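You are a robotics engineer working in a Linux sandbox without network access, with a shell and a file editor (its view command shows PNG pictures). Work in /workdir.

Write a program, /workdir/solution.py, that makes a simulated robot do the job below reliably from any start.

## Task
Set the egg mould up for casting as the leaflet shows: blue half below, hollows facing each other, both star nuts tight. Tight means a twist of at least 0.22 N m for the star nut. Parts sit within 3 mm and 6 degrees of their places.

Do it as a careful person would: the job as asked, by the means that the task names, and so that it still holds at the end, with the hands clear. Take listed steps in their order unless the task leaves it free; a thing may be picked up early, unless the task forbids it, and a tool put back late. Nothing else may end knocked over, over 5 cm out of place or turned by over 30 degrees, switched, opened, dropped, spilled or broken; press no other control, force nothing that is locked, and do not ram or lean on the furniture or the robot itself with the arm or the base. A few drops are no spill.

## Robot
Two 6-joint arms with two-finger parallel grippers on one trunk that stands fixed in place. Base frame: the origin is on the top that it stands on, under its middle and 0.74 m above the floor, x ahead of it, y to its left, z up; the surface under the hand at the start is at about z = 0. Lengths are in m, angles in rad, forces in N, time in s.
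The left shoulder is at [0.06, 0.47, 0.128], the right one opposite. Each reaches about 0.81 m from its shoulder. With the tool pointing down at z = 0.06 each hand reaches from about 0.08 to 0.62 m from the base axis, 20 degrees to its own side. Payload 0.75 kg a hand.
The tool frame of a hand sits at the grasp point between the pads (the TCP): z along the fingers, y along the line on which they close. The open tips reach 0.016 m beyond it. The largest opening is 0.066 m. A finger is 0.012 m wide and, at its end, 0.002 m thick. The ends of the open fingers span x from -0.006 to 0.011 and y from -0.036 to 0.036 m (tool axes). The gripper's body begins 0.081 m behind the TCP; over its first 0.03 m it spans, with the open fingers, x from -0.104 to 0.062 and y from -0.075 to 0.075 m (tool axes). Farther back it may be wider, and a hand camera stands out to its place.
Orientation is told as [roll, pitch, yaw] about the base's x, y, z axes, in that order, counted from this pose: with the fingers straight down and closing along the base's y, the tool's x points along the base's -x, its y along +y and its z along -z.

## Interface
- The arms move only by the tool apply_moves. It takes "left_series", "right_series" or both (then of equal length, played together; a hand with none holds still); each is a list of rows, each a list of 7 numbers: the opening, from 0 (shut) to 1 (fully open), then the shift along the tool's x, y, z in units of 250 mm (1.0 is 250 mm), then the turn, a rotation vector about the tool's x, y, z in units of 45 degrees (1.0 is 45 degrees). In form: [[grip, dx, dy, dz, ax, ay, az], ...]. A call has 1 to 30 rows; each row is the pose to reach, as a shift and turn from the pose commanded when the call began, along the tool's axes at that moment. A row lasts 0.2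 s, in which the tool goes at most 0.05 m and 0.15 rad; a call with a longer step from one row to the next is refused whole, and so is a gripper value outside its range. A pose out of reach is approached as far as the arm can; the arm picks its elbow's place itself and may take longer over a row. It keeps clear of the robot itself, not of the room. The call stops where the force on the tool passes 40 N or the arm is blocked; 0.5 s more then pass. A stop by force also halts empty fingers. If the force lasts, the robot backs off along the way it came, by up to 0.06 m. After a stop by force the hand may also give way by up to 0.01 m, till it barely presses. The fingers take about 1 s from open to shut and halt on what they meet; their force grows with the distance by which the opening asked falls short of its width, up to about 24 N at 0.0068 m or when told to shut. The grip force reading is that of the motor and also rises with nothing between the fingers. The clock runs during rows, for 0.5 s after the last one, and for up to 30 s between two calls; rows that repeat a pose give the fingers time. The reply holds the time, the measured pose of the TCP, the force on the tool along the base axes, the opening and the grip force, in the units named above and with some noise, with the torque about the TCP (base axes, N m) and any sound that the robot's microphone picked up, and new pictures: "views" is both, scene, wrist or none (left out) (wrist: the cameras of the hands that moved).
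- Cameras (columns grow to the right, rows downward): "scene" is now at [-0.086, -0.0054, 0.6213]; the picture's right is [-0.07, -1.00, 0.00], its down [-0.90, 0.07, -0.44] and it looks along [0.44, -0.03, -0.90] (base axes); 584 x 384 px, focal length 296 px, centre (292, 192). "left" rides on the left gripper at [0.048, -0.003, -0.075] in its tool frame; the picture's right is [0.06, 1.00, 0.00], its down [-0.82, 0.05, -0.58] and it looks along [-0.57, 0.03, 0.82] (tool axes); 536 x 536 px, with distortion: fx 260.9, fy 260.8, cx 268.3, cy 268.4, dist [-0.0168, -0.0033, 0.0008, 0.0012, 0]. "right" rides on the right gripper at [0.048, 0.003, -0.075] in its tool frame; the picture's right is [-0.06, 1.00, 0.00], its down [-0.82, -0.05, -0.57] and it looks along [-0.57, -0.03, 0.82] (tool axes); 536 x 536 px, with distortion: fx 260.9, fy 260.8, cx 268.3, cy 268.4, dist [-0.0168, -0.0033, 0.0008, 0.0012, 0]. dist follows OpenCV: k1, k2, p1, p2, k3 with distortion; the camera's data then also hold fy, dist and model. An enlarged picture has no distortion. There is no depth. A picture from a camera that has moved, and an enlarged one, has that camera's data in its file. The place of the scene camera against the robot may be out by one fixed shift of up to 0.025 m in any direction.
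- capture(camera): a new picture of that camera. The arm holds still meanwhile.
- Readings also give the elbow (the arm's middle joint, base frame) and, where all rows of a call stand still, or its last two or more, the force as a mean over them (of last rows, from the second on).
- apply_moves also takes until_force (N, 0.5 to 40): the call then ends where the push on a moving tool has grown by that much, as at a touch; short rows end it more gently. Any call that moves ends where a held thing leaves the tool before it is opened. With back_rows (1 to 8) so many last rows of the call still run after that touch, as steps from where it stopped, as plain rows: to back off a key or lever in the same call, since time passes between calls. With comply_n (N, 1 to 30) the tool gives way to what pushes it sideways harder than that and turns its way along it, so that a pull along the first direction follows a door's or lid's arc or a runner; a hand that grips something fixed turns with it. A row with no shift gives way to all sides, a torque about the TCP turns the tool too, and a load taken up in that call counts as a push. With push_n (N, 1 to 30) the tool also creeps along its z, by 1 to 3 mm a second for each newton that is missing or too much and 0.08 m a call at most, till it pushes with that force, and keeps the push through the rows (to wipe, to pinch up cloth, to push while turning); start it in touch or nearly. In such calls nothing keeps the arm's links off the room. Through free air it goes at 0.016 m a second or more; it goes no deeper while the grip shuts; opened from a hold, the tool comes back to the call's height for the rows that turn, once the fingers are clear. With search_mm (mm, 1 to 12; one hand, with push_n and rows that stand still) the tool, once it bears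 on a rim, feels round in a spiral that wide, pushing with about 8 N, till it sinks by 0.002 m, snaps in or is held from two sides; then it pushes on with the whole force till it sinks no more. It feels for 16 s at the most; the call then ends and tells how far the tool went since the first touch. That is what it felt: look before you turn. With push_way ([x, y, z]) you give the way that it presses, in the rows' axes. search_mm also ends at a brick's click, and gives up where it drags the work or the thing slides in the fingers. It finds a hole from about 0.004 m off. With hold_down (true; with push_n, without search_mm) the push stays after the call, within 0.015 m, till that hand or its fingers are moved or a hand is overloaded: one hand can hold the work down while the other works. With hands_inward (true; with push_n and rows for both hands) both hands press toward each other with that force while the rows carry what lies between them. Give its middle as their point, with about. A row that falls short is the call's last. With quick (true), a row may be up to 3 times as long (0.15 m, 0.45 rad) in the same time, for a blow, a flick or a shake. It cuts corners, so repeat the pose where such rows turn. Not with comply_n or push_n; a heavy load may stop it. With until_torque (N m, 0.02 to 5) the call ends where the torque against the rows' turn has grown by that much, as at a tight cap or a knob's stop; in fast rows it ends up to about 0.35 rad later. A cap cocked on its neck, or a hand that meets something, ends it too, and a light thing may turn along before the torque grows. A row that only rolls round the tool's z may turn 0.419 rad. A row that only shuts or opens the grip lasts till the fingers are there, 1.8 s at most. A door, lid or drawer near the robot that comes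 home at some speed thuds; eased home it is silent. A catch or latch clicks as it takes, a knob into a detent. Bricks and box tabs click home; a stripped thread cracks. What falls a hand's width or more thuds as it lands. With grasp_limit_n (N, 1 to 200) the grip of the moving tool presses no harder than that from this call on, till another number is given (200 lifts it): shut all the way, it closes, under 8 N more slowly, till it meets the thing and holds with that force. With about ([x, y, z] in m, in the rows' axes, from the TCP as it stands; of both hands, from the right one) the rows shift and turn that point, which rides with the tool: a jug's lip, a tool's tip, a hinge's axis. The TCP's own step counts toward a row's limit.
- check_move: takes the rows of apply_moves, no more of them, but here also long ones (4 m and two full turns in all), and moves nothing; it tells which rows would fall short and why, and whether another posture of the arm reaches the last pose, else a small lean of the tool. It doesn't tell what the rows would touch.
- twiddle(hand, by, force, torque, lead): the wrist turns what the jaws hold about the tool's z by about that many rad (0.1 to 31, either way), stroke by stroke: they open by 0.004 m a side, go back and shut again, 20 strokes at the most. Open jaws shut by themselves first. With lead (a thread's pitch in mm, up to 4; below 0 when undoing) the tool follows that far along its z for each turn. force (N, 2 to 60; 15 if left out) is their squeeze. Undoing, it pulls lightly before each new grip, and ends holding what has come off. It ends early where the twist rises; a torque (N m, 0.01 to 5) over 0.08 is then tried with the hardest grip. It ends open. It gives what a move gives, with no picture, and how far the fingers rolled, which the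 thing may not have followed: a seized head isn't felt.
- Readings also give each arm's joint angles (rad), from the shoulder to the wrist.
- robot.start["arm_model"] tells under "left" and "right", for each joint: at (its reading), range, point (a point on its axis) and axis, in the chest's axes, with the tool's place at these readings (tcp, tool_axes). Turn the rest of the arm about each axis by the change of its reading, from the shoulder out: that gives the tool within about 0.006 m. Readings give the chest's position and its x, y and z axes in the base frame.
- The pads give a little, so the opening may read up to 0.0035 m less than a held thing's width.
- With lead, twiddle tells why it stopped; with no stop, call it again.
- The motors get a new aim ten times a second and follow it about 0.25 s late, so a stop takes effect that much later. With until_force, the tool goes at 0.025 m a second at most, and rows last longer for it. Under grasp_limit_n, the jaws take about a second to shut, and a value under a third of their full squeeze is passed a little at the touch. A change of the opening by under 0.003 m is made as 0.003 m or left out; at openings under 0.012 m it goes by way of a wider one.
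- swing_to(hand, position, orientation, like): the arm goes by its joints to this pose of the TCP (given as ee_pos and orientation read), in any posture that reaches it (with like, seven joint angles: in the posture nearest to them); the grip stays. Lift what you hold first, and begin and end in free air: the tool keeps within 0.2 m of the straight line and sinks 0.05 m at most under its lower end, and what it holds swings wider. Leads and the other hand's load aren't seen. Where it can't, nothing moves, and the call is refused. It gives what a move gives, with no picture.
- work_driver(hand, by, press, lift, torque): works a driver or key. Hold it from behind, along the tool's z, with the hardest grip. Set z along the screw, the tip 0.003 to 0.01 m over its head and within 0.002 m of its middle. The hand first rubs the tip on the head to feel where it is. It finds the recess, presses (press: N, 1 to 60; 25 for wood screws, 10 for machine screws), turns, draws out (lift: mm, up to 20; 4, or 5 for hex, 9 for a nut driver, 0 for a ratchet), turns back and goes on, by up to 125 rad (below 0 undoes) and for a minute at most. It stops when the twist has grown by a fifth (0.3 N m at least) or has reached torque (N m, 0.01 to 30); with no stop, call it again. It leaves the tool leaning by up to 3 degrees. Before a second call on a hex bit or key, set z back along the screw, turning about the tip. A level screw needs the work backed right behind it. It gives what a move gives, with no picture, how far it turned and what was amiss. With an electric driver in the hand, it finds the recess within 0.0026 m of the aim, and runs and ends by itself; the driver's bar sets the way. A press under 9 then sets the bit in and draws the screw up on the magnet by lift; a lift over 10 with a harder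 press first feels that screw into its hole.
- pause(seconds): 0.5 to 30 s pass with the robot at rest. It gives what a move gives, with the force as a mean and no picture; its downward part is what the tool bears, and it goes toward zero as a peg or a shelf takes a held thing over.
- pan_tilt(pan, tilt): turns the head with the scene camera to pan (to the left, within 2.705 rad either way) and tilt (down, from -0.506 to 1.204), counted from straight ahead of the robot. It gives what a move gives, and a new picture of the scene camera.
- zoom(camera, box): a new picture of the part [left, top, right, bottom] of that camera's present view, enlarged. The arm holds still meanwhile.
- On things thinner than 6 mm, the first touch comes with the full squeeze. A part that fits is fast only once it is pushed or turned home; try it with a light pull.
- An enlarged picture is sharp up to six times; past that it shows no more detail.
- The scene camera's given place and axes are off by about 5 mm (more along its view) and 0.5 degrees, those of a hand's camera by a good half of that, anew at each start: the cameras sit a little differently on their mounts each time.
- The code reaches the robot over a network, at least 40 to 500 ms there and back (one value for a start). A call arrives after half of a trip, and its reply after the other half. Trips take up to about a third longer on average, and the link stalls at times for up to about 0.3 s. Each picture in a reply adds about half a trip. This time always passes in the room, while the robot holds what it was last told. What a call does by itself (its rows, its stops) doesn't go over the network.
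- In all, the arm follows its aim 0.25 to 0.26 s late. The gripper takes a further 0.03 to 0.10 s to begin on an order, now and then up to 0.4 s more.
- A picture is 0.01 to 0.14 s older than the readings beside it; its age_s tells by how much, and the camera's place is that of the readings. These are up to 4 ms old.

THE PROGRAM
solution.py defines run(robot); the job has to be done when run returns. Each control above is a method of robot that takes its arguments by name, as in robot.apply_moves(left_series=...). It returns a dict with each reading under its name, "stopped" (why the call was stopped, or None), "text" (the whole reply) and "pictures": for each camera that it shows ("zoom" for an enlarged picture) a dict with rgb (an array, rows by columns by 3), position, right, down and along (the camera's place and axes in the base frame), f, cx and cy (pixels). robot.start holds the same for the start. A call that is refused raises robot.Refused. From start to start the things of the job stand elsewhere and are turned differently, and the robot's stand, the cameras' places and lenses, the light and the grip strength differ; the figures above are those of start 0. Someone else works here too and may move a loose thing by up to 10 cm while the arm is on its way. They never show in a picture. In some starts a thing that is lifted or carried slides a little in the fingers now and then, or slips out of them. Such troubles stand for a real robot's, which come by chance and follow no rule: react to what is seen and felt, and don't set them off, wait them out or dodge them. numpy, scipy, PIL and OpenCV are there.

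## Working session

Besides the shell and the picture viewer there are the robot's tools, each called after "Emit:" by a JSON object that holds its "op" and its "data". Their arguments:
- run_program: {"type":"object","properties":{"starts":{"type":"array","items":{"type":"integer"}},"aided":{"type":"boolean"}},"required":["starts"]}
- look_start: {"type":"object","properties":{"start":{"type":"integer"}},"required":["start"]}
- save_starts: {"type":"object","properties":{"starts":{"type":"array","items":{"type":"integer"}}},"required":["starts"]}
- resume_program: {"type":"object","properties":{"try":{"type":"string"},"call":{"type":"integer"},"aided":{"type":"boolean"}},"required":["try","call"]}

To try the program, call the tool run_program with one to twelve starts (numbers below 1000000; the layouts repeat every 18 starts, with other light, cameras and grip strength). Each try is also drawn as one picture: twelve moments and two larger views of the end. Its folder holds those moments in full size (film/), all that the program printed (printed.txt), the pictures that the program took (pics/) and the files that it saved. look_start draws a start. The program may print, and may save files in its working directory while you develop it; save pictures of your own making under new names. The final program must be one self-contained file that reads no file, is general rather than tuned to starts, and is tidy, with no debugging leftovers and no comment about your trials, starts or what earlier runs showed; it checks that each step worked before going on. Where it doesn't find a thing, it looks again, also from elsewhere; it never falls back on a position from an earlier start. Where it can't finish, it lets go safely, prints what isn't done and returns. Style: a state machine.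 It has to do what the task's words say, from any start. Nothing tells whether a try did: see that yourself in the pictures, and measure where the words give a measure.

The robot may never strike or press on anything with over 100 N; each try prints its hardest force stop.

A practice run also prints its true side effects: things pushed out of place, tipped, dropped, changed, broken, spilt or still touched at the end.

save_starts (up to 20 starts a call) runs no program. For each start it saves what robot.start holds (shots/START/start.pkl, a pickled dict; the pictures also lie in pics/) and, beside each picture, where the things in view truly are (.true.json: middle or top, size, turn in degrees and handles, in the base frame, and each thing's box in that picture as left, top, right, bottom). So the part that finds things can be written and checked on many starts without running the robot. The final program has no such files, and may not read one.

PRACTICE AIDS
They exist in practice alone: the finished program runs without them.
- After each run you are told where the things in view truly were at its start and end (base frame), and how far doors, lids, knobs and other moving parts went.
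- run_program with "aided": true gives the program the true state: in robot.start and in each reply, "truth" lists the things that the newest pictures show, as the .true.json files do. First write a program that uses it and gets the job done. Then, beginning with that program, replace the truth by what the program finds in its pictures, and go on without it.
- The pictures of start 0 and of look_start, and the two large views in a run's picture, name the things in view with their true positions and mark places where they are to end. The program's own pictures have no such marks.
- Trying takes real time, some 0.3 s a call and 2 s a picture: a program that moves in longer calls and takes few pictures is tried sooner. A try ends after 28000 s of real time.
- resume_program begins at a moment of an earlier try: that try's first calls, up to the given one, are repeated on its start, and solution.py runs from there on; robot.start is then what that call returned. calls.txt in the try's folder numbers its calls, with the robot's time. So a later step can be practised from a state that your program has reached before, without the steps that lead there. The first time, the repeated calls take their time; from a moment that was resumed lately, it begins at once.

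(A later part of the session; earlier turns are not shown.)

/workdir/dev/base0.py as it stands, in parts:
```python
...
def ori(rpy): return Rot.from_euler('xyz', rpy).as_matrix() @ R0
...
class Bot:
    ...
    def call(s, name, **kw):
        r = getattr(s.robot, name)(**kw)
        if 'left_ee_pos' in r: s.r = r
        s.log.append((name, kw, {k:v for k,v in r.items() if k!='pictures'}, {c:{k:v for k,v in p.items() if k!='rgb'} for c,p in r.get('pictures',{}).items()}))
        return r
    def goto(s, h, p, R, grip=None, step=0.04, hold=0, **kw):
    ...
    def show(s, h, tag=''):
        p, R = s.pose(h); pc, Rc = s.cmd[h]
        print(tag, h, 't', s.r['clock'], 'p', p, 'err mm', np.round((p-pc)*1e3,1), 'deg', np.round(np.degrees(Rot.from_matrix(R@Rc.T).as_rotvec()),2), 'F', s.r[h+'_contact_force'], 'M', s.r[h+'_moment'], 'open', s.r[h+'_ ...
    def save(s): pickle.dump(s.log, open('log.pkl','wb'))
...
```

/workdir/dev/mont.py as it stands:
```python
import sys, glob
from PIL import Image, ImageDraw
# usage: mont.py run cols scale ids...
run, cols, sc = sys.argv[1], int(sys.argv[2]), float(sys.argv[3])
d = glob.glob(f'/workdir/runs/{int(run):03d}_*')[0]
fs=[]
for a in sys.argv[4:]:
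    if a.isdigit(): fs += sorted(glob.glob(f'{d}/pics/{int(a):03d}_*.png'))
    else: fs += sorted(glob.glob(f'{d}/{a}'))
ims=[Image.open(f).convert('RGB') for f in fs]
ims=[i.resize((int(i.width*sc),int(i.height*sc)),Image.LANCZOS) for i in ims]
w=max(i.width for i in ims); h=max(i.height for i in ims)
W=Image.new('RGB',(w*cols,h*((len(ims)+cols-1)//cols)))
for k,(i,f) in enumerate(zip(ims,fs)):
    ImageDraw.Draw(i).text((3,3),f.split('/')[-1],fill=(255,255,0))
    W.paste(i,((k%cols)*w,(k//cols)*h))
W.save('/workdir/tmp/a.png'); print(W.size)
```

View /workdir/tmp/b.png

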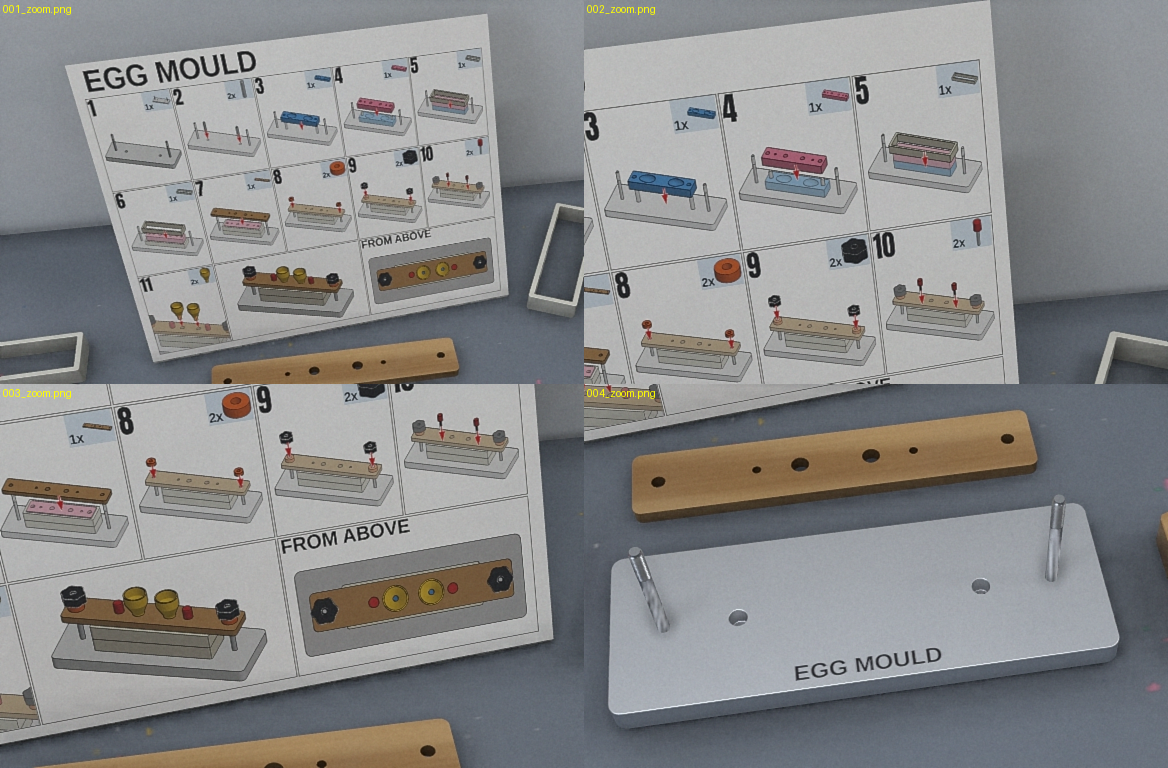

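View /workdir/tmp/c.png

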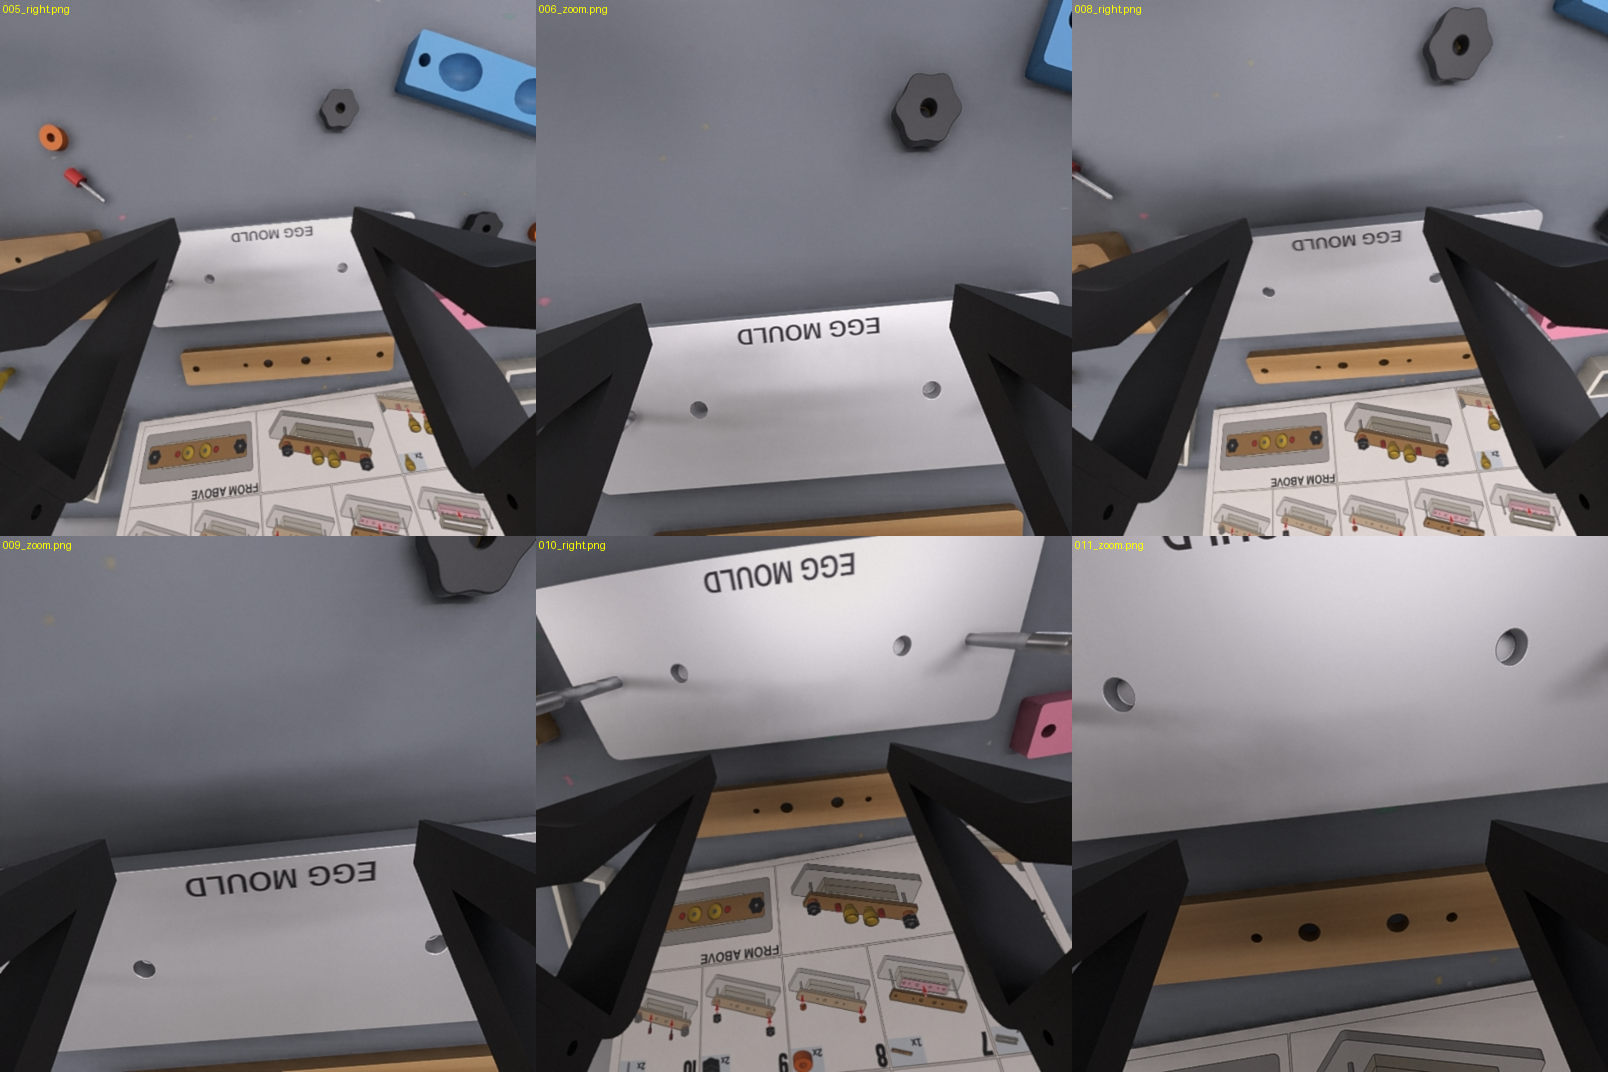

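View /workdir/tmp/d.png

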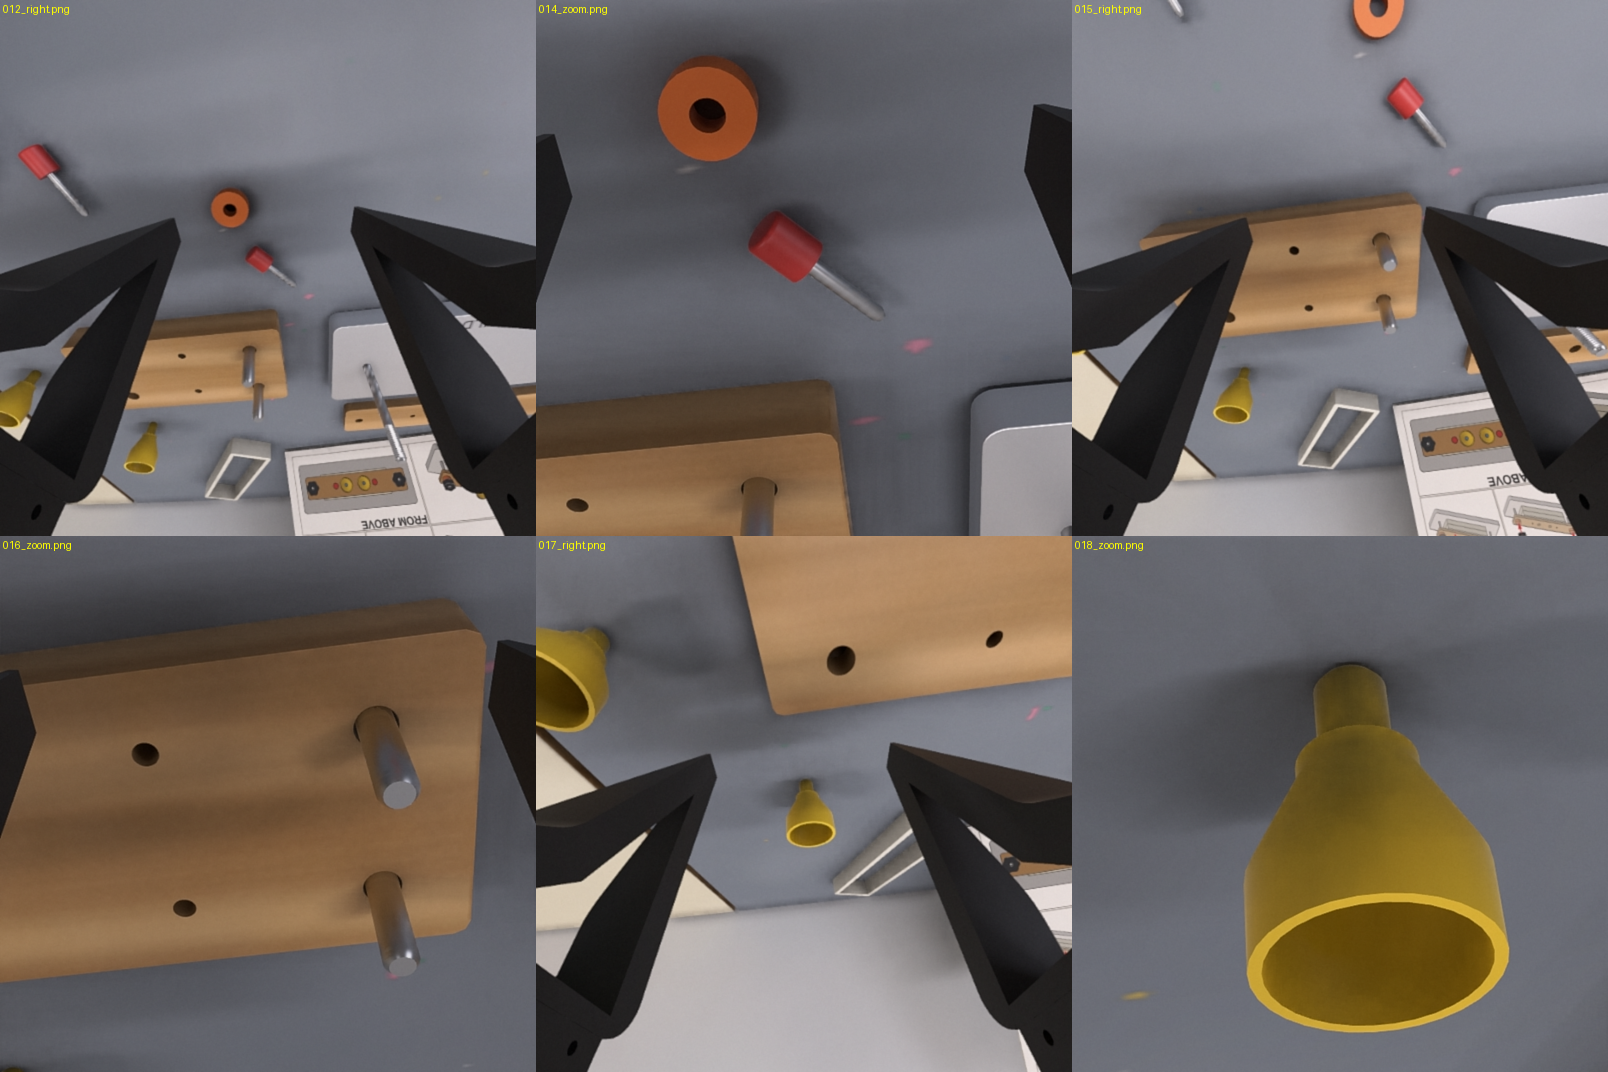

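View /workdir/tmp/a.png

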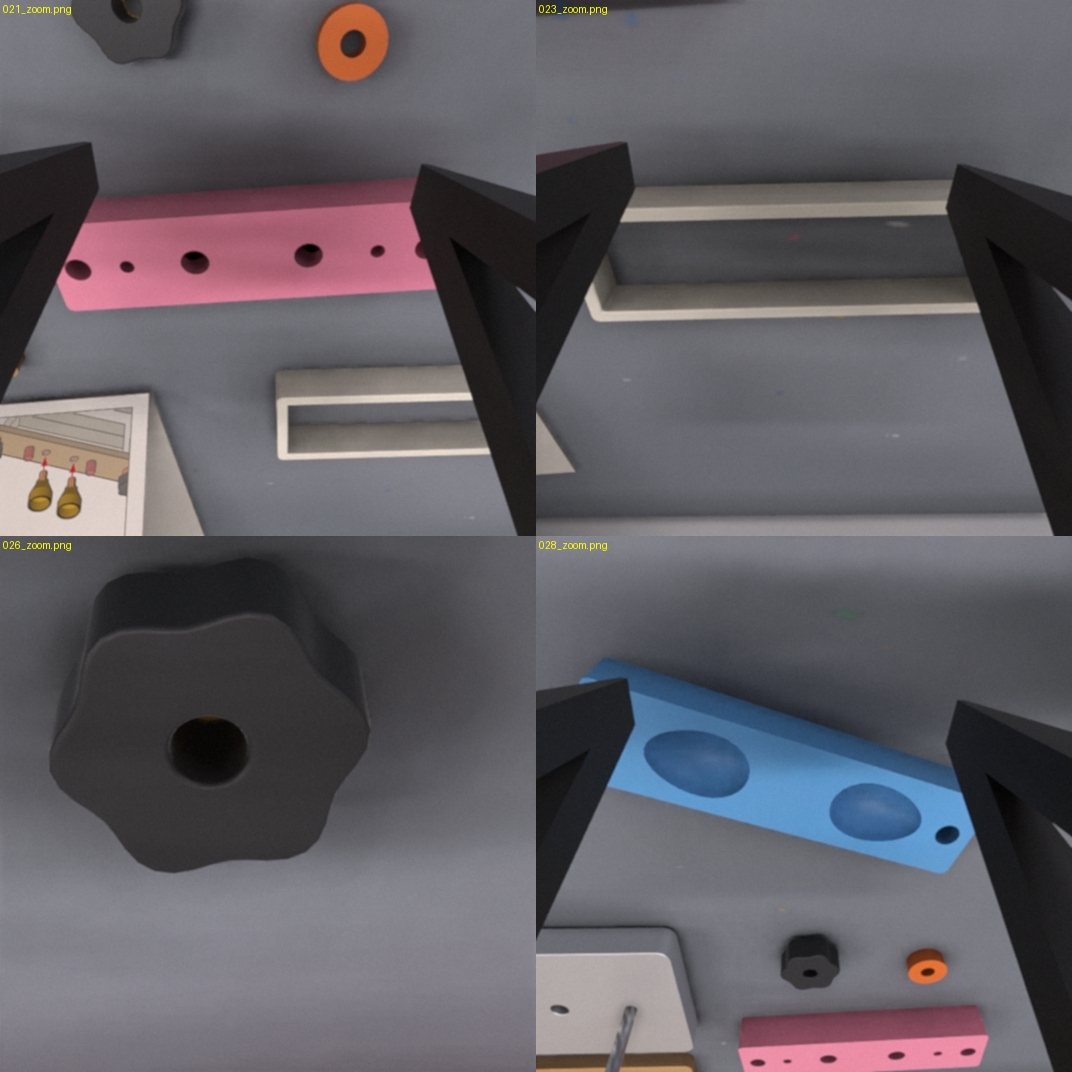

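```bash
cd /workdir; cat > dev/e2.py <<'EOF'
def run(robot):
    b = Bot(robot)
    h='right'
    b.goto('left', [0.3,0.42,0.25], ori([0,0,0]))
    R = ori([0,0,0]); p=np.array([0.30,-0.03,0.16])
    b.goto(h, p, R); b.show(h)
    for i in range(3):
        b.call('pause', seconds=1.0); b.show(h,'pause')
    for ax in range(3):
        for sgn,n in ((1,8),(-1,16),(1,8)):
            for i in range(n):
                p = p.copy(); p[ax]+=sgn*0.001*(2 if ax==2 else 1)
                b.goto(h,p,R); b.show(h,f'ax{ax} {sgn}')
    b.call('pan_tilt', pan=0, tilt=0.85)
    for yaw,g in ((0,1),(np.pi/2,1),(np.pi,0.2)):
        b.goto(h,[0.22,-0.05,0.25],ori([0,0,yaw/2]),grip=g)
        b.goto(h,[0.22,-0.05,0.25],ori([0,0,yaw]),grip=g, views='wrist')
        b.call('zoom',camera='scene',box=[200,20,440,260])
    b.goto(h,[0.25,-0.05,0.25],ori([0,0,np.pi/2]),grip=1)
    b.goto(h,[0.25,-0.05,0.25],ori([1.0,0,np.pi/2]),grip=1)
    b.call('zoom',camera='scene',box=[200,20,440,260])
    b.goto(h,[0.25,-0.05,0.25],ori([0,0,np.pi/2]),grip=1)
    b.goto(h,[0.25,0.0,0.25],ori([0,-1.3,np.pi/2]),grip=1)
    b.call('zoom',camera='scene',box=[260,100,460,300])
    b.save()
EOF
cat dev/base0.py dev/e2.py > solution.py
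```

```text
(no output)
```

Emit:
{"op": "run_program", "data": {"starts": [2]}}

```text
start 2: the program ran to its end; ended at 138 s after 117 calls; force stops 0; side effects: none; picture: runs/004_start2/film.png
truly, at the start (base frame, m): lower mould half middle [0.159, 0.207, 0.011], turned -109.0 degrees; upper mould half middle [0.385, 0.255, 0.011], turned -86.0 degrees; clamp plate middle [0.446, -0.007, 0.005], turned -90.0 degrees; guide pin middle [0.281, -0.234, 0.03], turned -90.0 degrees; mould jacket middle [0.503, 0.36, 0.011], turned 92.0 degrees; spacer middle [0.305, 0.291, 0.005], turned 178.0 degrees; core pin middle [0.131, -0.331, 0.007], turned -71.0 degrees; pouring spout middle [0.317, -0.475, 0.025], turned -113.0 degrees; guide pin middle [0.335, -0.234, 0.03], turned -90.0 degrees; mould jacket middle [0.582, -0.307, 0.011], turned -26.0 degrees; spacer middle [0.161, -0.228, 0.005], turned 0.0 degrees; core pin middle [0.213, -0.205, 0.007], turned -48.0 degrees; pouring spout middle [0.437, -0.387, 0.025], turned 138.0 degrees; star nut middle [0.293, 0.217, 0.009], turned 38.0 degrees; star nut middle [0.166, 0.063, 0.009], turned 25.0 degrees; long clock hand middle [0.371, 0.623, 0.005], turned -90.0 degrees
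truly, at the end (base frame, m): lower mould half middle [0.159, 0.207, 0.011], turned -109.0 degrees; upper mould half middle [0.385, 0.255, 0.011], turned -86.0 degrees; clamp plate middle [0.446, -0.007, 0.005], turned -90.0 degrees; guide pin middle [0.281, -0.234, 0.03], turned -90.0 degrees; mould jacket middle [0.503, 0.36, 0.011], turned 92.0 degrees; spacer middle [0.305, 0.291, 0.005], turned 178.0 degrees; core pin middle [0.131, -0.331, 0.007], turned -71.0 degrees; pouring spout middle [0.317, -0.475, 0.025], turned -113.0 degrees; guide pin middle [0.335, -0.234, 0.03], turned -90.0 degrees; mould jacket middle [0.582, -0.307, 0.011], turned -26.0 degrees; spacer middle [0.161, -0.228, 0.005], turned 0.0 degrees; core pin middle [0.213, -0.205, 0.007], turned -48.0 degrees; star nut middle [0.293, 0.217, 0.009], turned 38.0 degrees; star nut middle [0.166, 0.063, 0.009], turned 25.0 degrees; mould base middle [0.323, -0.012, 0.049], turned -90.0 degrees; short clock hand middle [0.273, 0.602, 0.005], turned -90.0 degrees
66 0.1 q [1.072, 0.527, 0.0, 1.066, -0.007, 1.553, 1.073]
ax2 -1 right t 98.3 p [ 0.3016 -0.0305  0.15  ] err mm [ 1.6 -0.5  0. ] deg [-0.4  -0.29 -0.17] F [0.1, 2.6, 0.8] M [-0.13, 0.03, 0.01] open 0.066 0.0 q [1.072, 0.527, 0.0, 1.07, -0.007, 1.548, 1.073]
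ax2 -1 right t 99.4 p [ 0.3014 -0.0309  0.1477] err mm [ 1.4 -0.9 -0.3] deg [-0.52 -0.29 -0.17] F [1.7, 2.3, 1.8] M [-0.14, 0.05, 0.0] open 0.066 0.1 q [1.072, 0.527, 0.0, 1.077, -0.007, 1.543, 1.073]
ax2 -1 right t 100.4 p [ 0.3016 -0.0305  0.1475] err mm [ 1.6 -0.5  1.5] deg [-0.4  -0.29 -0.17] F [0.1, 0.9, 0.8] M [-0.09, 0.04, -0.01] open 0.066 0.1 q [1.072, 0.527, 0.0, 1.079, -0.007, 1.541, 1.073]
ax2 -1 right t 101.5 p [ 0.302  -0.0303  0.1465] err mm [ 2.  -0.3  2.5] deg [-0.29 -0.4  -0.17] F [-0.5, 0.4, 2.3] M [-0.1, 0.06, 0.01] open 0.066 0.1 q [1.072, 0.527, 0.0, 1.082, -0.007, 1.534, 1.073]
ax2 1 right t 102.5 p [ 0.3019 -0.0304  0.1463] err mm [ 1.9 -0.4  0.3] deg [-0.29 -0.4  -0.17] F [0.6, 0.3, 0.9] M [0.01, -0.01, 0.05] open 0.066 0.1 q [1.072, 0.527, 0.0, 1.082, -0.007, 1.534, 1.073]
ax2 1 right t 103.6 p [ 0.3016 -0.0308  0.1462] err mm [ 1.6 -0.8 -1.8] deg [-0.4  -0.29 -0.12] F [0.0, -0.5, -0.6] M [0.1, -0.09, 0.02] open 0.066 0.0 q [1.072, 0.527, 0.0, 1.082, -0.007, 1.538, 1.073]
ax2 1 right t 104.6 p [ 0.3011 -0.0311  0.1473] err mm [ 1.1 -1.1 -2.7] deg [-0.57 -0.17 -0.12] F [-1.8, -4.2, -2.3] M [0.08, -0.08, -0.01] open 0.066 0.1 q [1.072, 0.527, 0.0, 1.079, -0.007, 1.545, 1.073]
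ax2 1 right t 105.6 p [ 0.301  -0.0313  0.1475] err mm [ 1.  -1.3 -4.5] deg [-0.69 -0.11 -0.12] F [-1.5, -4.1, -3.0] M [0.1, -0.05, -0.01] open 0.066 0.0 q [1.072, 0.527, 0.0, 1.077, -0.007, 1.546, 1.073]
ax2 1 right t 106.7 p [ 0.3013 -0.0307  0.1512] err mm [ 1.3 -0.7 -2.8] deg [-0.52 -0.17 -0.17] F [-1.7, -4.4, -1.5] M [0.1, -0.06, 0.0] open 0.066 0.1 q [1.072, 0.527, 0.0, 1.065, -0.007, 1.555, 1.073]
ax2 1 right t 107.7 p [ 0.3012 -0.0306  0.1528] err mm [ 1.2 -0.6 -3.2] deg [-0.57 -0.17 -0.17] F [-1.5, -3.5, -2.3] M [0.09, -0.02, 0.02] open 0.066 0.0 q [1.072, 0.529, 0.0, 1.058, -0.007, 1.562, 1.073]
ax2 1 right t 108.8 p [ 0.3014 -0.0309  0.1542] err mm [ 1.4 -0.9 -3.8] deg [-0.57 -0.17 -0.17] F [-1.3, -3.7, -1.1] M [0.12, -0.05, 0.0] open 0.066 0.0 q [1.072, 0.529, 0.0, 1.052, -0.007, 1.569, 1.073]
ax2 1 right t 109.8 p [ 0.3012 -0.0307  0.1558] err mm [ 1.2 -0.7 -4.2] deg [-0.57 -0.17 -0.17] F [-1.5, -3.6, -1.7] M [0.1, -0.07, -0.03] open 0.066 0.0 q [1.072, 0.529, 0.0, 1.047, -0.007, 1.574, 1.073]
```

```bash
cd /workdir; d=$(ls -d runs/* | tail -1); ls $d/pics | grep png; cat $d/printed.txt | sed -e 's/ M .*q/ q/' -e 's/right t//'
```

```text
000_left.png
000_right.png
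000_scene.png
122_scene.png
124_right.png
125_zoom.png
127_right.png
129_zoom.png
131_right.png
132_zoom.png
136_zoom.png
140_zoom.png
  4.0 p [ 0.2993 -0.0336  0.158 ] err mm [-0.7 -3.6 -2. ] deg [-0.52 -0.    0.11] F [-2.4, -4.3, -0.8] q [1.072, 0.515, 0.0, 1.065, -0.005, 1.571, 1.068]
pause  5.8 p [ 0.2999 -0.0328  0.1568] err mm [-0.1 -2.8 -3.2] deg [-0.57 -0.12  0.11] F [-1.9, -4.0, -0.8] q [1.072, 0.518, 0.0, 1.061, -0.005, 1.571, 1.07]
pause  7.6 p [ 0.3    -0.0327  0.1568] err mm [ 0.  -2.7 -3.2] deg [-0.52 -0.12  0.11] F [-1.9, -2.2, -0.3] q [1.072, 0.518, 0.0, 1.059, -0.005, 1.571, 1.07]
pause  9.5 p [ 0.3001 -0.0325  0.1568] err mm [ 0.1 -2.5 -3.2] deg [-0.52 -0.11 -0.  ] F [-2.1, -2.8, -0.6] q [1.072, 0.518, 0.0, 1.059, -0.005, 1.571, 1.07]
ax0 1  10.5 p [ 0.3007 -0.0315  0.1579] err mm [-0.3 -1.5 -2.1] deg [-0.29 -0.23 -0.  ] F [-2.1, -5.5, -1.2] q [1.072, 0.52, 0.0, 1.054, -0.005, 1.571, 1.07]
ax0 1  11.6 p [ 0.3018 -0.0315  0.1587] err mm [-0.2 -1.5 -1.3] deg [-0.29 -0.23 -0.12] F [-2.1, -5.4, -2.0] q [1.07, 0.524, 0.0, 1.047, -0.005, 1.574, 1.07]
ax0 1  12.6 p [ 0.3021 -0.031   0.1584] err mm [-0.9 -1.  -1.6] deg [-0.29 -0.23 -0.12] F [-2.1, -5.0, -1.8] q [1.07, 0.525, 0.0, 1.044, -0.005, 1.574, 1.07]
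ax0 1  13.7 p [ 0.3033 -0.0308  0.1583] err mm [-0.7 -0.8 -1.7] deg [-0.29 -0.17 -0.23] F [-2.5, -3.9, -1.3] q [1.066, 0.529, 0.0, 1.04, -0.005, 1.576, 1.07]
ax0 1  14.7 p [ 0.3047 -0.0307  0.1593] err mm [-0.3 -0.7 -0.7] deg [-0.29 -0.29 -0.23] F [-2.8, -4.6, -0.6] q [1.065, 0.531, 0.0, 1.031, -0.005, 1.581, 1.068]
ax0 1  15.7 p [ 0.3059 -0.0301  0.1592] err mm [-0.1 -0.1 -0.8] deg [-0.29 -0.29 -0.23] F [-3.6, -5.7, -2.5] q [1.063, 0.536, 0.0, 1.025, -0.005, 1.583, 1.066]
ax0 1  16.8 p [ 0.3059 -0.0301  0.1592] err mm [-1.1 -0.1 -0.8] deg [-0.29 -0.29 -0.23] F [-3.1, -4.3, -2.5] q [1.063, 0.536, 0.0, 1.025, -0.005, 1.583, 1.066]
ax0 1  17.8 p [ 0.3074 -0.0301  0.1592] err mm [-0.6 -0.1 -0.8] deg [-0.29 -0.29 -0.23] F [-2.3, -4.4, -1.2] q [1.061, 0.539, 0.0, 1.019, -0.005, 1.587, 1.063]
ax0 -1  19.0 p [ 0.3075 -0.0299  0.1592] err mm [ 0.5  0.1 -0.8] deg [-0.29 -0.29 -0.23] F [-1.6, -4.6, -1.0] q [1.061, 0.539, 0.0, 1.018, -0.005, 1.587, 1.063]
ax0 -1  20.0 p [ 0.3075 -0.0299  0.1591] err mm [ 1.5  0.1 -0.9] deg [-0.29 -0.29 -0.23] F [0.8, -0.4, -0.2] q [1.061, 0.541, 0.0, 1.018, -0.005, 1.587, 1.063]
ax0 -1  21.1 p [ 0.3074 -0.0299  0.159 ] err mm [ 2.4  0.1 -1. ] deg [-0.29 -0.29 -0.23] F [1.1, 1.7, -0.1] q [1.061, 0.541, 0.0, 1.018, -0.005, 1.587, 1.063]
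ax0 -1  22.1 p [ 0.3059 -0.0307  0.156 ] err mm [ 1.9 -0.7 -4. ] deg [-0.63 -0.11 -0.12] F [1.4, 3.6, 1.1] q [1.063, 0.541, 0.0, 1.026, -0.005, 1.583, 1.065]
ax0 -1  23.1 p [ 0.3046 -0.0303  0.1551] err mm [ 1.6 -0.3 -4.9] deg [-0.69  0.   -0.11] F [2.2, 3.6, 1.5] q [1.065, 0.541, 0.0, 1.03, -0.005, 1.583, 1.066]
ax0 -1  24.2 p [ 0.3041 -0.0302  0.1549] err mm [ 2.1 -0.2 -5.1] deg [-0.8   0.   -0.11] F [2.3, 3.4, 0.7] q [1.066, 0.539, 0.0, 1.031, -0.005, 1.583, 1.068]
ax0 -1  25.2 p [ 0.3028 -0.0303  0.154 ] err mm [ 1.8 -0.3 -6. ] deg [-0.92  0.   -0.11] F [1.7, 4.1, 1.7] q [1.068, 0.539, 0.0, 1.035, -0.005, 1.581, 1.07]
ax0 -1  26.3 p [ 0.3027 -0.0303  0.1539] err mm [ 2.7 -0.3 -6.1] deg [-0.92  0.   -0.11] F [2.7, 4.0, 2.1] q [1.068, 0.539, 0.0, 1.035, -0.005, 1.581, 1.07]
ax0 -1  27.3 p [ 0.3019 -0.0301  0.1526] err mm [ 2.9 -0.1 -7.4] deg [-1.03  0.12 -0.11] F [1.6, 4.1, 1.8] q [1.07, 0.539, 0.0, 1.038, -0.007, 1.58, 1.072]
ax0 -1  28.4 p [ 0.3009 -0.03    0.1519] err mm [ 2.9  0.  -8.1] deg [-1.09  0.06 -0.17] F [2.4, 4.4, 1.9] q [1.072, 0.539, 0.0, 1.042, -0.007, 1.578, 1.075]
ax0 -1  29.4 p [ 0.3006 -0.0299  0.1519] err mm [ 3.6  0.1 -8.1] deg [-1.09  0.06 -0.17] F [2.2, 4.7, 1.2] q [1.073, 0.539, 0.0, 1.044, -0.007, 1.578, 1.075]
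ax0 -1  30.5 p [ 0.2991 -0.0308  0.1494] err mm [  3.1  -0.8 -10.6] deg [-1.37  0.29 -0.11] F [2.8, 6.0, 1.3] q [1.075, 0.538, 0.0, 1.052, -0.007, 1.574, 1.077]
ax0 -1  31.5 p [ 0.2978 -0.0305  0.1481] err mm [  2.8  -0.5 -11.9] deg [-1.37  0.29 -0.11] F [3.1, 6.4, 0.2] q [1.077, 0.538, 0.0, 1.058, -0.007, 1.571, 1.079]
ax0 -1  32.5 p [ 0.2965 -0.0304  0.1474] err mm [  2.5  -0.4 -12.6] deg [-1.49  0.4  -0.05] F [3.2, 6.7, 0.5] q [1.08, 0.538, 0.0, 1.061, -0.007, 1.571, 1.08]
ax0 -1  33.6 p [ 0.2952 -0.0303  0.1473] err mm [  2.2  -0.3 -12.7] deg [-1.6   0.4  -0.11] F [4.7, 6.6, 1.0] q [1.082, 0.536, 0.0, 1.063, -0.007, 1.569, 1.084]
ax0 -1  34.6 p [ 0.2948 -0.0302  0.1476] err mm [  2.8  -0.2 -12.4] deg [-1.49  0.29 -0.11] F [3.0, 5.7, 0.1] q [1.084, 0.534, 0.0, 1.065, -0.007, 1.569, 1.084]
ax0 1  35.7 p [ 0.2944 -0.0301  0.1479] err mm [  1.4  -0.1 -12.1] deg [-1.49  0.29 -0.11] F [3.1, 6.8, 1.5] q [1.084, 0.534, 0.0, 1.065, -0.007, 1.569, 1.086]
ax0 1  36.7 p [ 0.2944 -0.0301  0.1481] err mm [  0.4  -0.1 -11.9] deg [-1.49  0.29 -0.11] F [1.0, 0.6, -1.4] q [1.084, 0.534, 0.0, 1.065, -0.007, 1.569, 1.086]
ax0 1  37.8 p [ 0.2945 -0.0297  0.149 ] err mm [ -0.5   0.3 -11. ] deg [-1.37  0.35 -0.11] F [0.0, -0.6, -1.7] q [1.084, 0.532, 0.0, 1.063, -0.007, 1.569, 1.086]
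ax0 1  38.8 p [ 0.2958 -0.0302  0.1494] err mm [ -0.2  -0.2 -10.6] deg [-1.32  0.23 -0.17] F [1.0, 0.9, -2.3] q [1.082, 0.532, 0.0, 1.063, -0.007, 1.569, 1.084]
ax0 1  39.9 p [ 0.296  -0.0302  0.1497] err mm [ -1.   -0.2 -10.3] deg [-1.32  0.23 -0.17] F [-0.7, 0.1, -1.8] q [1.082, 0.532, 0.0, 1.061, -0.007, 1.571, 1.084]
ax0 1  40.9 p [ 0.2975 -0.0301  0.1509] err mm [-0.5 -0.1 -9.1] deg [-1.09  0.12 -0.23] F [0.1, -1.4, -1.8] q [1.079, 0.532, 0.0, 1.058, -0.007, 1.571, 1.08]
ax0 1  42.0 p [ 0.2979 -0.0301  0.1513] err mm [-1.1 -0.1 -8.7] deg [-1.09  0.12 -0.23] F [-1.6, -2.1, -1.9] q [1.079, 0.532, 0.0, 1.056, -0.007, 1.571, 1.08]
ax0 1  43.0 p [ 0.299  -0.0299  0.153 ] err mm [-1.   0.1 -7. ] deg [-0.8   0.   -0.17] F [-0.9, -2.8, -2.3] q [1.075, 0.532, 0.0, 1.051, -0.007, 1.573, 1.079]
ax1 1  44.0 p [ 0.2995 -0.0297  0.1543] err mm [-0.5 -0.7 -5.7] deg [-0.69 -0.11 -0.23] F [-1.1, -2.7, -2.5] q [1.075, 0.532, 0.0, 1.047, -0.007, 1.574, 1.079]
ax1 1  45.1 p [ 0.3002 -0.0282  0.1587] err mm [ 0.2 -0.2 -1.3] deg [-0.4  -0.29 -0.17] F [-3.2, -4.9, -2.0] q [1.075, 0.532, 0.0, 1.031, -0.007, 1.581, 1.079]
ax1 1  46.1 p [ 0.3003 -0.0281  0.1588] err mm [ 0.3 -1.1 -1.2] deg [-0.29 -0.29 -0.23] F [-1.7, -4.0, -0.9] q [1.075, 0.532, 0.0, 1.031, -0.007, 1.581, 1.079]
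ax1 1  47.2 p [ 0.3008 -0.0273  0.1588] err mm [ 0.8 -1.3 -1.2] deg [-0.29 -0.29 -0.23] F [-2.3, -5.3, -1.8] q [1.075, 0.536, 0.0, 1.025, -0.007, 1.583, 1.079]
ax1 1  48.2 p [ 0.3012 -0.0264  0.1586] err mm [ 1.2 -1.4 -1.4] deg [-0.29 -0.29 -0.23] F [-2.0, -4.6, -1.7] q [1.075, 0.541, 0.0, 1.018, -0.007, 1.585, 1.079]
ax1 1  49.3 p [ 0.3016 -0.0256  0.1583] err mm [ 1.6 -1.6 -1.7] deg [-0.29 -0.29 -0.23] F [-2.4, -5.0, -2.3] q [1.075, 0.545, 0.0, 1.012, -0.007, 1.588, 1.079]
ax1 1  50.3 p [ 0.3011 -0.0248  0.1579] err mm [ 1.1 -1.8 -2.1] deg [-0.29 -0.29 -0.12] F [-2.7, -5.2, -1.0] q [1.077, 0.546, 0.0, 1.011, -0.007, 1.588, 1.079]
ax1 1  51.4 p [ 0.302  -0.0233  0.1587] err mm [ 2.  -1.3 -1.3] deg [-0.4  -0.29 -0.12] F [-2.6, -4.9, -1.2] q [1.077, 0.555, 0.0, 0.993, -0.007, 1.597, 1.079]
ax1 -1  52.4 p [ 0.3019 -0.0233  0.1588] err mm [ 1.9 -0.3 -1.2] deg [-0.29 -0.29 -0.06] F [0.5, -0.3, -0.2] q [1.077, 0.555, 0.0, 0.993, -0.007, 1.597, 1.079]
ax1 -1  53.4 p [ 0.3018 -0.0235  0.1583] err mm [ 1.8  0.5 -1.7] deg [-0.4  -0.29 -0.12] F [1.2, 2.3, 0.9] q [1.077, 0.555, 0.0, 0.995, -0.007, 1.597, 1.079]
ax1 -1  54.5 p [ 0.3018 -0.0235  0.158 ] err mm [ 1.8  1.5 -2. ] deg [-0.52 -0.17 -0.12] F [1.5, 2.7, 0.4] q [1.077, 0.555, 0.0, 0.995, -0.007, 1.597, 1.079]
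ax1 -1  55.5 p [ 0.3009 -0.0252  0.1554] err mm [ 0.9  0.8 -4.6] deg [-0.92  0.   -0.11] F [1.2, 3.3, 1.9] q [1.077, 0.555, 0.0, 1.004, -0.007, 1.597, 1.079]
ax1 -1  56.6 p [ 0.3007 -0.0258  0.1535] err mm [ 0.7  1.2 -6.5] deg [-1.09  0.12 -0.11] F [1.8, 4.7, 0.7] q [1.077, 0.555, 0.0, 1.011, -0.007, 1.593, 1.079]
ax1 -1  57.6 p [ 0.3005 -0.0258  0.152 ] err mm [ 0.5  2.2 -8. ] deg [-1.09  0.12 -0.11] F [3.2, 4.9, 0.8] q [1.077, 0.555, 0.0, 1.016, -0.007, 1.59, 1.079]
ax1 -1  58.7 p [ 0.3008 -0.0274  0.1502] err mm [ 0.8  1.6 -9.8] deg [-1.26  0.23 -0.17] F [2.8, 5.6, 1.6] q [1.075, 0.553, 0.0, 1.023, -0.007, 1.587, 1.079]
ax1 -1  59.7 p [ 0.3007 -0.0285  0.1475] err mm [  0.7   1.5 -12.5] deg [-1.6   0.35 -0.17] F [3.4, 6.4, 1.3] q [1.075, 0.553, 0.0, 1.033, -0.007, 1.581, 1.077]
ax1 -1  60.8 p [ 0.3013 -0.0299  0.1482] err mm [  1.3   1.1 -11.8] deg [-1.6   0.35 -0.28] F [3.2, 7.2, 0.7] q [1.072, 0.548, 0.0, 1.038, -0.007, 1.581, 1.075]
ax1 -1  61.8 p [ 0.301  -0.0313  0.1476] err mm [  1.    0.7 -12.4] deg [-1.6   0.35 -0.17] F [3.7, 6.8, 1.2] q [1.072, 0.543, 0.0, 1.049, -0.007, 1.576, 1.075]
ax1 -1  62.8 p [ 0.301  -0.0314  0.1477] err mm [  1.    1.6 -12.3] deg [-1.49  0.29 -0.23] F [2.6, 5.7, 0.8] q [1.072, 0.543, 0.0, 1.051, -0.007, 1.576, 1.075]
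ax1 -1  63.9 p [ 0.3007 -0.0325  0.1478] err mm [  0.7   1.5 -12.2] deg [-1.49  0.29 -0.23] F [3.5, 6.5, 0.8] q [1.07, 0.538, 0.0, 1.059, -0.007, 1.573, 1.073]
ax1 -1  64.9 p [ 0.3015 -0.0341  0.148 ] err mm [  1.5   0.9 -12. ] deg [-1.6   0.29 -0.23] F [3.4, 6.6, 0.2] q [1.068, 0.532, 0.0, 1.066, -0.007, 1.569, 1.072]
ax1 -1  66.0 p [ 0.301  -0.0346  0.1481] err mm [  1.    1.4 -11.9] deg [-1.6   0.4  -0.22] F [3.3, 6.1, 0.7] q [1.068, 0.531, 0.0, 1.07, -0.007, 1.569, 1.072]
ax1 -1  67.0 p [ 0.3008 -0.035   0.1481] err mm [  0.8   2.  -11.9] deg [-1.6   0.29 -0.17] F [3.1, 5.9, 1.1] q [1.068, 0.529, 0.0, 1.073, -0.007, 1.567, 1.072]
ax1 -1  68.0 p [ 0.3006 -0.0364  0.1482] err mm [  0.6   1.6 -11.8] deg [-1.49  0.29 -0.17] F [3.3, 6.7, 1.1] q [1.066, 0.522, 0.0, 1.082, -0.007, 1.564, 1.07]
ax1 1  69.1 p [ 0.3006 -0.0364  0.1484] err mm [  0.6   0.6 -11.6] deg [-1.49  0.29 -0.17] F [1.5, 2.7, 0.3] q [1.066, 0.522, 0.0, 1.082, -0.007, 1.564, 1.07]
ax1 1  70.1 p [ 0.3006 -0.0364  0.1486] err mm [  0.6  -0.4 -11.4] deg [-1.49  0.29 -0.17] F [1.2, 1.6, -0.9] q [1.066, 0.522, 0.0, 1.082, -0.007, 1.564, 1.07]
ax1 1  71.2 p [ 0.3006 -0.0366  0.149 ] err mm [  0.6  -1.6 -11. ] deg [-1.43  0.29 -0.23] F [1.2, 1.9, -0.6] q [1.066, 0.522, 0.0, 1.082, -0.007, 1.564, 1.07]
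ax1 1  72.2 p [ 0.301  -0.0358  0.1504] err mm [ 1.  -1.8 -9.6] deg [-1.2   0.17 -0.23] F [-0.3, -1.9, -1.7] q [1.066, 0.52, 0.0, 1.079, -0.007, 1.564, 1.07]
ax1 1  73.3 p [ 0.3009 -0.035   0.1522] err mm [ 0.9 -2.  -7.8] deg [-0.97  0.12 -0.17] F [-1.5, -2.4, -1.5] q [1.068, 0.52, 0.0, 1.072, -0.007, 1.566, 1.07]
ax1 1  74.3 p [ 0.3009 -0.034   0.1537] err mm [ 0.9 -2.  -6.3] deg [-0.92  0.06 -0.17] F [-1.4, -2.5, -1.1] q [1.068, 0.52, 0.0, 1.068, -0.007, 1.567, 1.072]
ax1 1  75.3 p [ 0.3012 -0.033   0.156 ] err mm [ 1.2 -2.  -4. ] deg [-0.69 -0.11 -0.12] F [-3.0, -4.3, -1.2] q [1.07, 0.52, 0.0, 1.059, -0.007, 1.571, 1.072]
ax1 1  76.4 p [ 0.3018 -0.0318  0.1589] err mm [ 1.8 -1.8 -1.1] deg [-0.29 -0.29 -0.12] F [-3.3, -5.3, -2.0] q [1.07, 0.522, 0.0, 1.049, -0.007, 1.574, 1.072]
ax2 1  77.4 p [ 0.3017 -0.032   0.1602] err mm [ 1.7 -2.  -1.8] deg [-0.4  -0.29 -0.12] F [-2.4, -4.7, -1.4] q [1.07, 0.522, 0.0, 1.044, -0.007, 1.58, 1.072]
ax2 1  78.5 p [ 0.3024 -0.0312  0.1629] err mm [ 2.4 -1.2 -1.1] deg [-0.29 -0.29 -0.12] F [-2.9, -5.7, -0.5] q [1.07, 0.524, 0.0, 1.031, -0.007, 1.59, 1.072]
ax2 1  79.5 p [ 0.302  -0.0313  0.1647] err mm [ 2.  -1.3 -1.3] deg [-0.4  -0.29 -0.23] F [-2.2, -4.5, -1.5] q [1.07, 0.524, 0.0, 1.025, -0.007, 1.597, 1.072]
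ax2 1  80.6 p [ 0.3017 -0.0315  0.1656] err mm [ 1.7 -1.5 -2.4] deg [-0.52 -0.29 -0.23] F [-2.2, -4.7, -1.2] q [1.07, 0.525, 0.0, 1.021, -0.007, 1.602, 1.072]
ax2 1  81.6 p [ 0.3019 -0.0316  0.1672] err mm [ 1.9 -1.6 -2.8] deg [-0.52 -0.23 -0.23] F [-2.9, -4.2, -1.6] q [1.07, 0.525, 0.0, 1.016, -0.007, 1.607, 1.072]
ax2 1  82.7 p [ 0.3019 -0.0316  0.1692] err mm [ 1.9 -1.6 -2.8] deg [-0.52 -0.29 -0.23] F [-1.5, -3.8, -3.2] q [1.07, 0.525, 0.0, 1.009, -0.007, 1.613, 1.072]
ax2 1  83.7 p [ 0.3016 -0.0317  0.1706] err mm [ 1.6 -1.7 -3.4] deg [-0.52 -0.23 -0.23] F [-2.2, -3.3, -1.3] q [1.07, 0.525, 0.0, 1.004, -0.007, 1.62, 1.072]
ax2 1  84.8 p [ 0.3016 -0.0318  0.1731] err mm [ 1.6 -1.8 -2.9] deg [-0.52 -0.23 -0.23] F [-2.4, -4.6, -2.5] q [1.07, 0.525, 0.0, 0.995, -0.007, 1.628, 1.072]
ax2 -1  85.8 p [ 0.3016 -0.0318  0.1732] err mm [ 1.6 -1.8 -0.8] deg [-0.52 -0.23 -0.23] F [-1.0, -2.5, -0.8] q [1.07, 0.525, 0.0, 0.995, -0.007, 1.628, 1.072]
ax2 -1  86.8 p [ 0.3018 -0.0312  0.1727] err mm [ 1.8 -1.2  0.7] deg [-0.4  -0.29 -0.23] F [1.0, 1.7, 1.4] q [1.07, 0.525, 0.0, 0.995, -0.007, 1.623, 1.072]
ax2 -1  87.9 p [ 0.3019 -0.0303  0.1716] err mm [ 1.9 -0.3  1.6] deg [-0.23 -0.4  -0.23] F [0.8, 1.1, 1.1] q [1.07, 0.525, 0.0, 0.998, -0.007, 1.616, 1.072]
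ax2 -1  88.9 p [ 0.3019 -0.0304  0.1698] err mm [ 1.9 -0.4  1.8] deg [-0.23 -0.4  -0.23] F [-0.7, -0.3, 0.8] q [1.07, 0.527, 0.0, 1.005, -0.007, 1.611, 1.072]
ax2 -1  90.0 p [ 0.3019 -0.0304  0.1675] err mm [ 1.9 -0.4  1.5] deg [-0.29 -0.4  -0.23] F [0.5, 1.6, 0.5] q [1.07, 0.527, 0.0, 1.012, -0.007, 1.606, 1.072]
ax2 -1  91.0 p [ 0.3017 -0.0307  0.1635] err mm [ 1.7 -0.7 -0.5] deg [-0.4  -0.29 -0.17] F [1.1, 1.7, 1.5] q [1.07, 0.527, 0.0, 1.026, -0.007, 1.593, 1.072]
ax2 -1  92.1 p [ 0.3015 -0.0308  0.161 ] err mm [ 1.5 -0.8 -1. ] deg [-0.4  -0.29 -0.17] F [0.9, 2.5, 2.6] q [1.072, 0.527, 0.0, 1.033, -0.007, 1.587, 1.073]
ax2 -1  93.1 p [ 0.302  -0.0304  0.1603] err mm [ 2.  -0.4  0.3] deg [-0.29 -0.4  -0.23] F [0.6, 0.6, 1.1] q [1.072, 0.527, 0.0, 1.035, -0.007, 1.581, 1.073]
ax2 -1  94.2 p [ 0.3017 -0.0305  0.1579] err mm [ 1.7 -0.5 -0.1] deg [-0.4  -0.29 -0.17] F [0.8, 2.3, 1.6] q [1.072, 0.527, 0.0, 1.044, -0.007, 1.574, 1.073]
ax2 -1  95.2 p [ 0.3018 -0.0305  0.1549] err mm [ 1.8 -0.5 -1.1] deg [-0.4  -0.29 -0.17] F [0.6, 0.7, 1.2] q [1.072, 0.527, 0.0, 1.052, -0.007, 1.566, 1.073]
ax2 -1  96.2 p [ 0.3017 -0.0307  0.1537] err mm [ 1.7 -0.7 -0.3] deg [-0.4  -0.29 -0.12] F [1.0, 2.2, 2.0] q [1.072, 0.527, 0.0, 1.058, -0.007, 1.562, 1.073]
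ax2 -1  97.3 p [ 0.3015 -0.0311  0.1507] err mm [ 1.5 -1.1 -1.3] deg [-0.52 -0.17 -0.12] F [1.8, 2.3, 1.0] q [1.072, 0.527, 0.0, 1.066, -0.007, 1.553, 1.073]
ax2 -1  98.3 p [ 0.3016 -0.0305  0.15  ] err mm [ 1.6 -0.5  0. ] deg [-0.4  -0.29 -0.17] F [0.1, 2.6, 0.8] q [1.072, 0.527, 0.0, 1.07, -0.007, 1.548, 1.073]
ax2 -1  99.4 p [ 0.3014 -0.0309  0.1477] err mm [ 1.4 -0.9 -0.3] deg [-0.52 -0.29 -0.17] F [1.7, 2.3, 1.8] q [1.072, 0.527, 0.0, 1.077, -0.007, 1.543, 1.073]
ax2 -1  100.4 p [ 0.3016 -0.0305  0.1475] err mm [ 1.6 -0.5  1.5] deg [-0.4  -0.29 -0.17] F [0.1, 0.9, 0.8] q [1.072, 0.527, 0.0, 1.079, -0.007, 1.541, 1.073]
ax2 -1  101.5 p [ 0.302  -0.0303  0.1465] err mm [ 2.  -0.3  2.5] deg [-0.29 -0.4  -0.17] F [-0.5, 0.4, 2.3] q [1.072, 0.527, 0.0, 1.082, -0.007, 1.534, 1.073]
ax2 1  102.5 p [ 0.3019 -0.0304  0.1463] err mm [ 1.9 -0.4  0.3] deg [-0.29 -0.4  -0.17] F [0.6, 0.3, 0.9] q [1.072, 0.527, 0.0, 1.082, -0.007, 1.534, 1.073]
ax2 1  103.6 p [ 0.3016 -0.0308  0.1462] err mm [ 1.6 -0.8 -1.8] deg [-0.4  -0.29 -0.12] F [0.0, -0.5, -0.6] q [1.072, 0.527, 0.0, 1.082, -0.007, 1.538, 1.073]
ax2 1  104.6 p [ 0.3011 -0.0311  0.1473] err mm [ 1.1 -1.1 -2.7] deg [-0.57 -0.17 -0.12] F [-1.8, -4.2, -2.3] q [1.072, 0.527, 0.0, 1.079, -0.007, 1.545, 1.073]
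ax2 1  105.6 p [ 0.301  -0.0313  0.1475] err mm [ 1.  -1.3 -4.5] deg [-0.69 -0.11 -0.12] F [-1.5, -4.1, -3.0] q [1.072, 0.527, 0.0, 1.077, -0.007, 1.546, 1.073]
ax2 1  106.7 p [ 0.3013 -0.0307  0.1512] err mm [ 1.3 -0.7 -2.8] deg [-0.52 -0.17 -0.17] F [-1.7, -4.4, -1.5] q [1.072, 0.527, 0.0, 1.065, -0.007, 1.555, 1.073]
ax2 1  107.7 p [ 0.3012 -0.0306  0.1528] err mm [ 1.2 -0.6 -3.2] deg [-0.57 -0.17 -0.17] F [-1.5, -3.5, -2.3] q [1.072, 0.529, 0.0, 1.058, -0.007, 1.562, 1.073]
ax2 1  108.8 p [ 0.3014 -0.0309  0.1542] err mm [ 1.4 -0.9 -3.8] deg [-0.57 -0.17 -0.17] F [-1.3, -3.7, -1.1] q [1.072, 0.529, 0.0, 1.052, -0.007, 1.569, 1.073]
ax2 1  109.8 p [ 0.3012 -0.0307  0.1558] err mm [ 1.2 -0.7 -4.2] deg [-0.57 -0.17 -0.17] F [-1.5, -3.6, -1.7] q [1.072, 0.529, 0.0, 1.047, -0.007, 1.574, 1.073]
```

```bash
cd /workdir; python3 dev/mont.py 4 3 1 125 129 132 136 140 131
```

```text
(1752, 1072)
```

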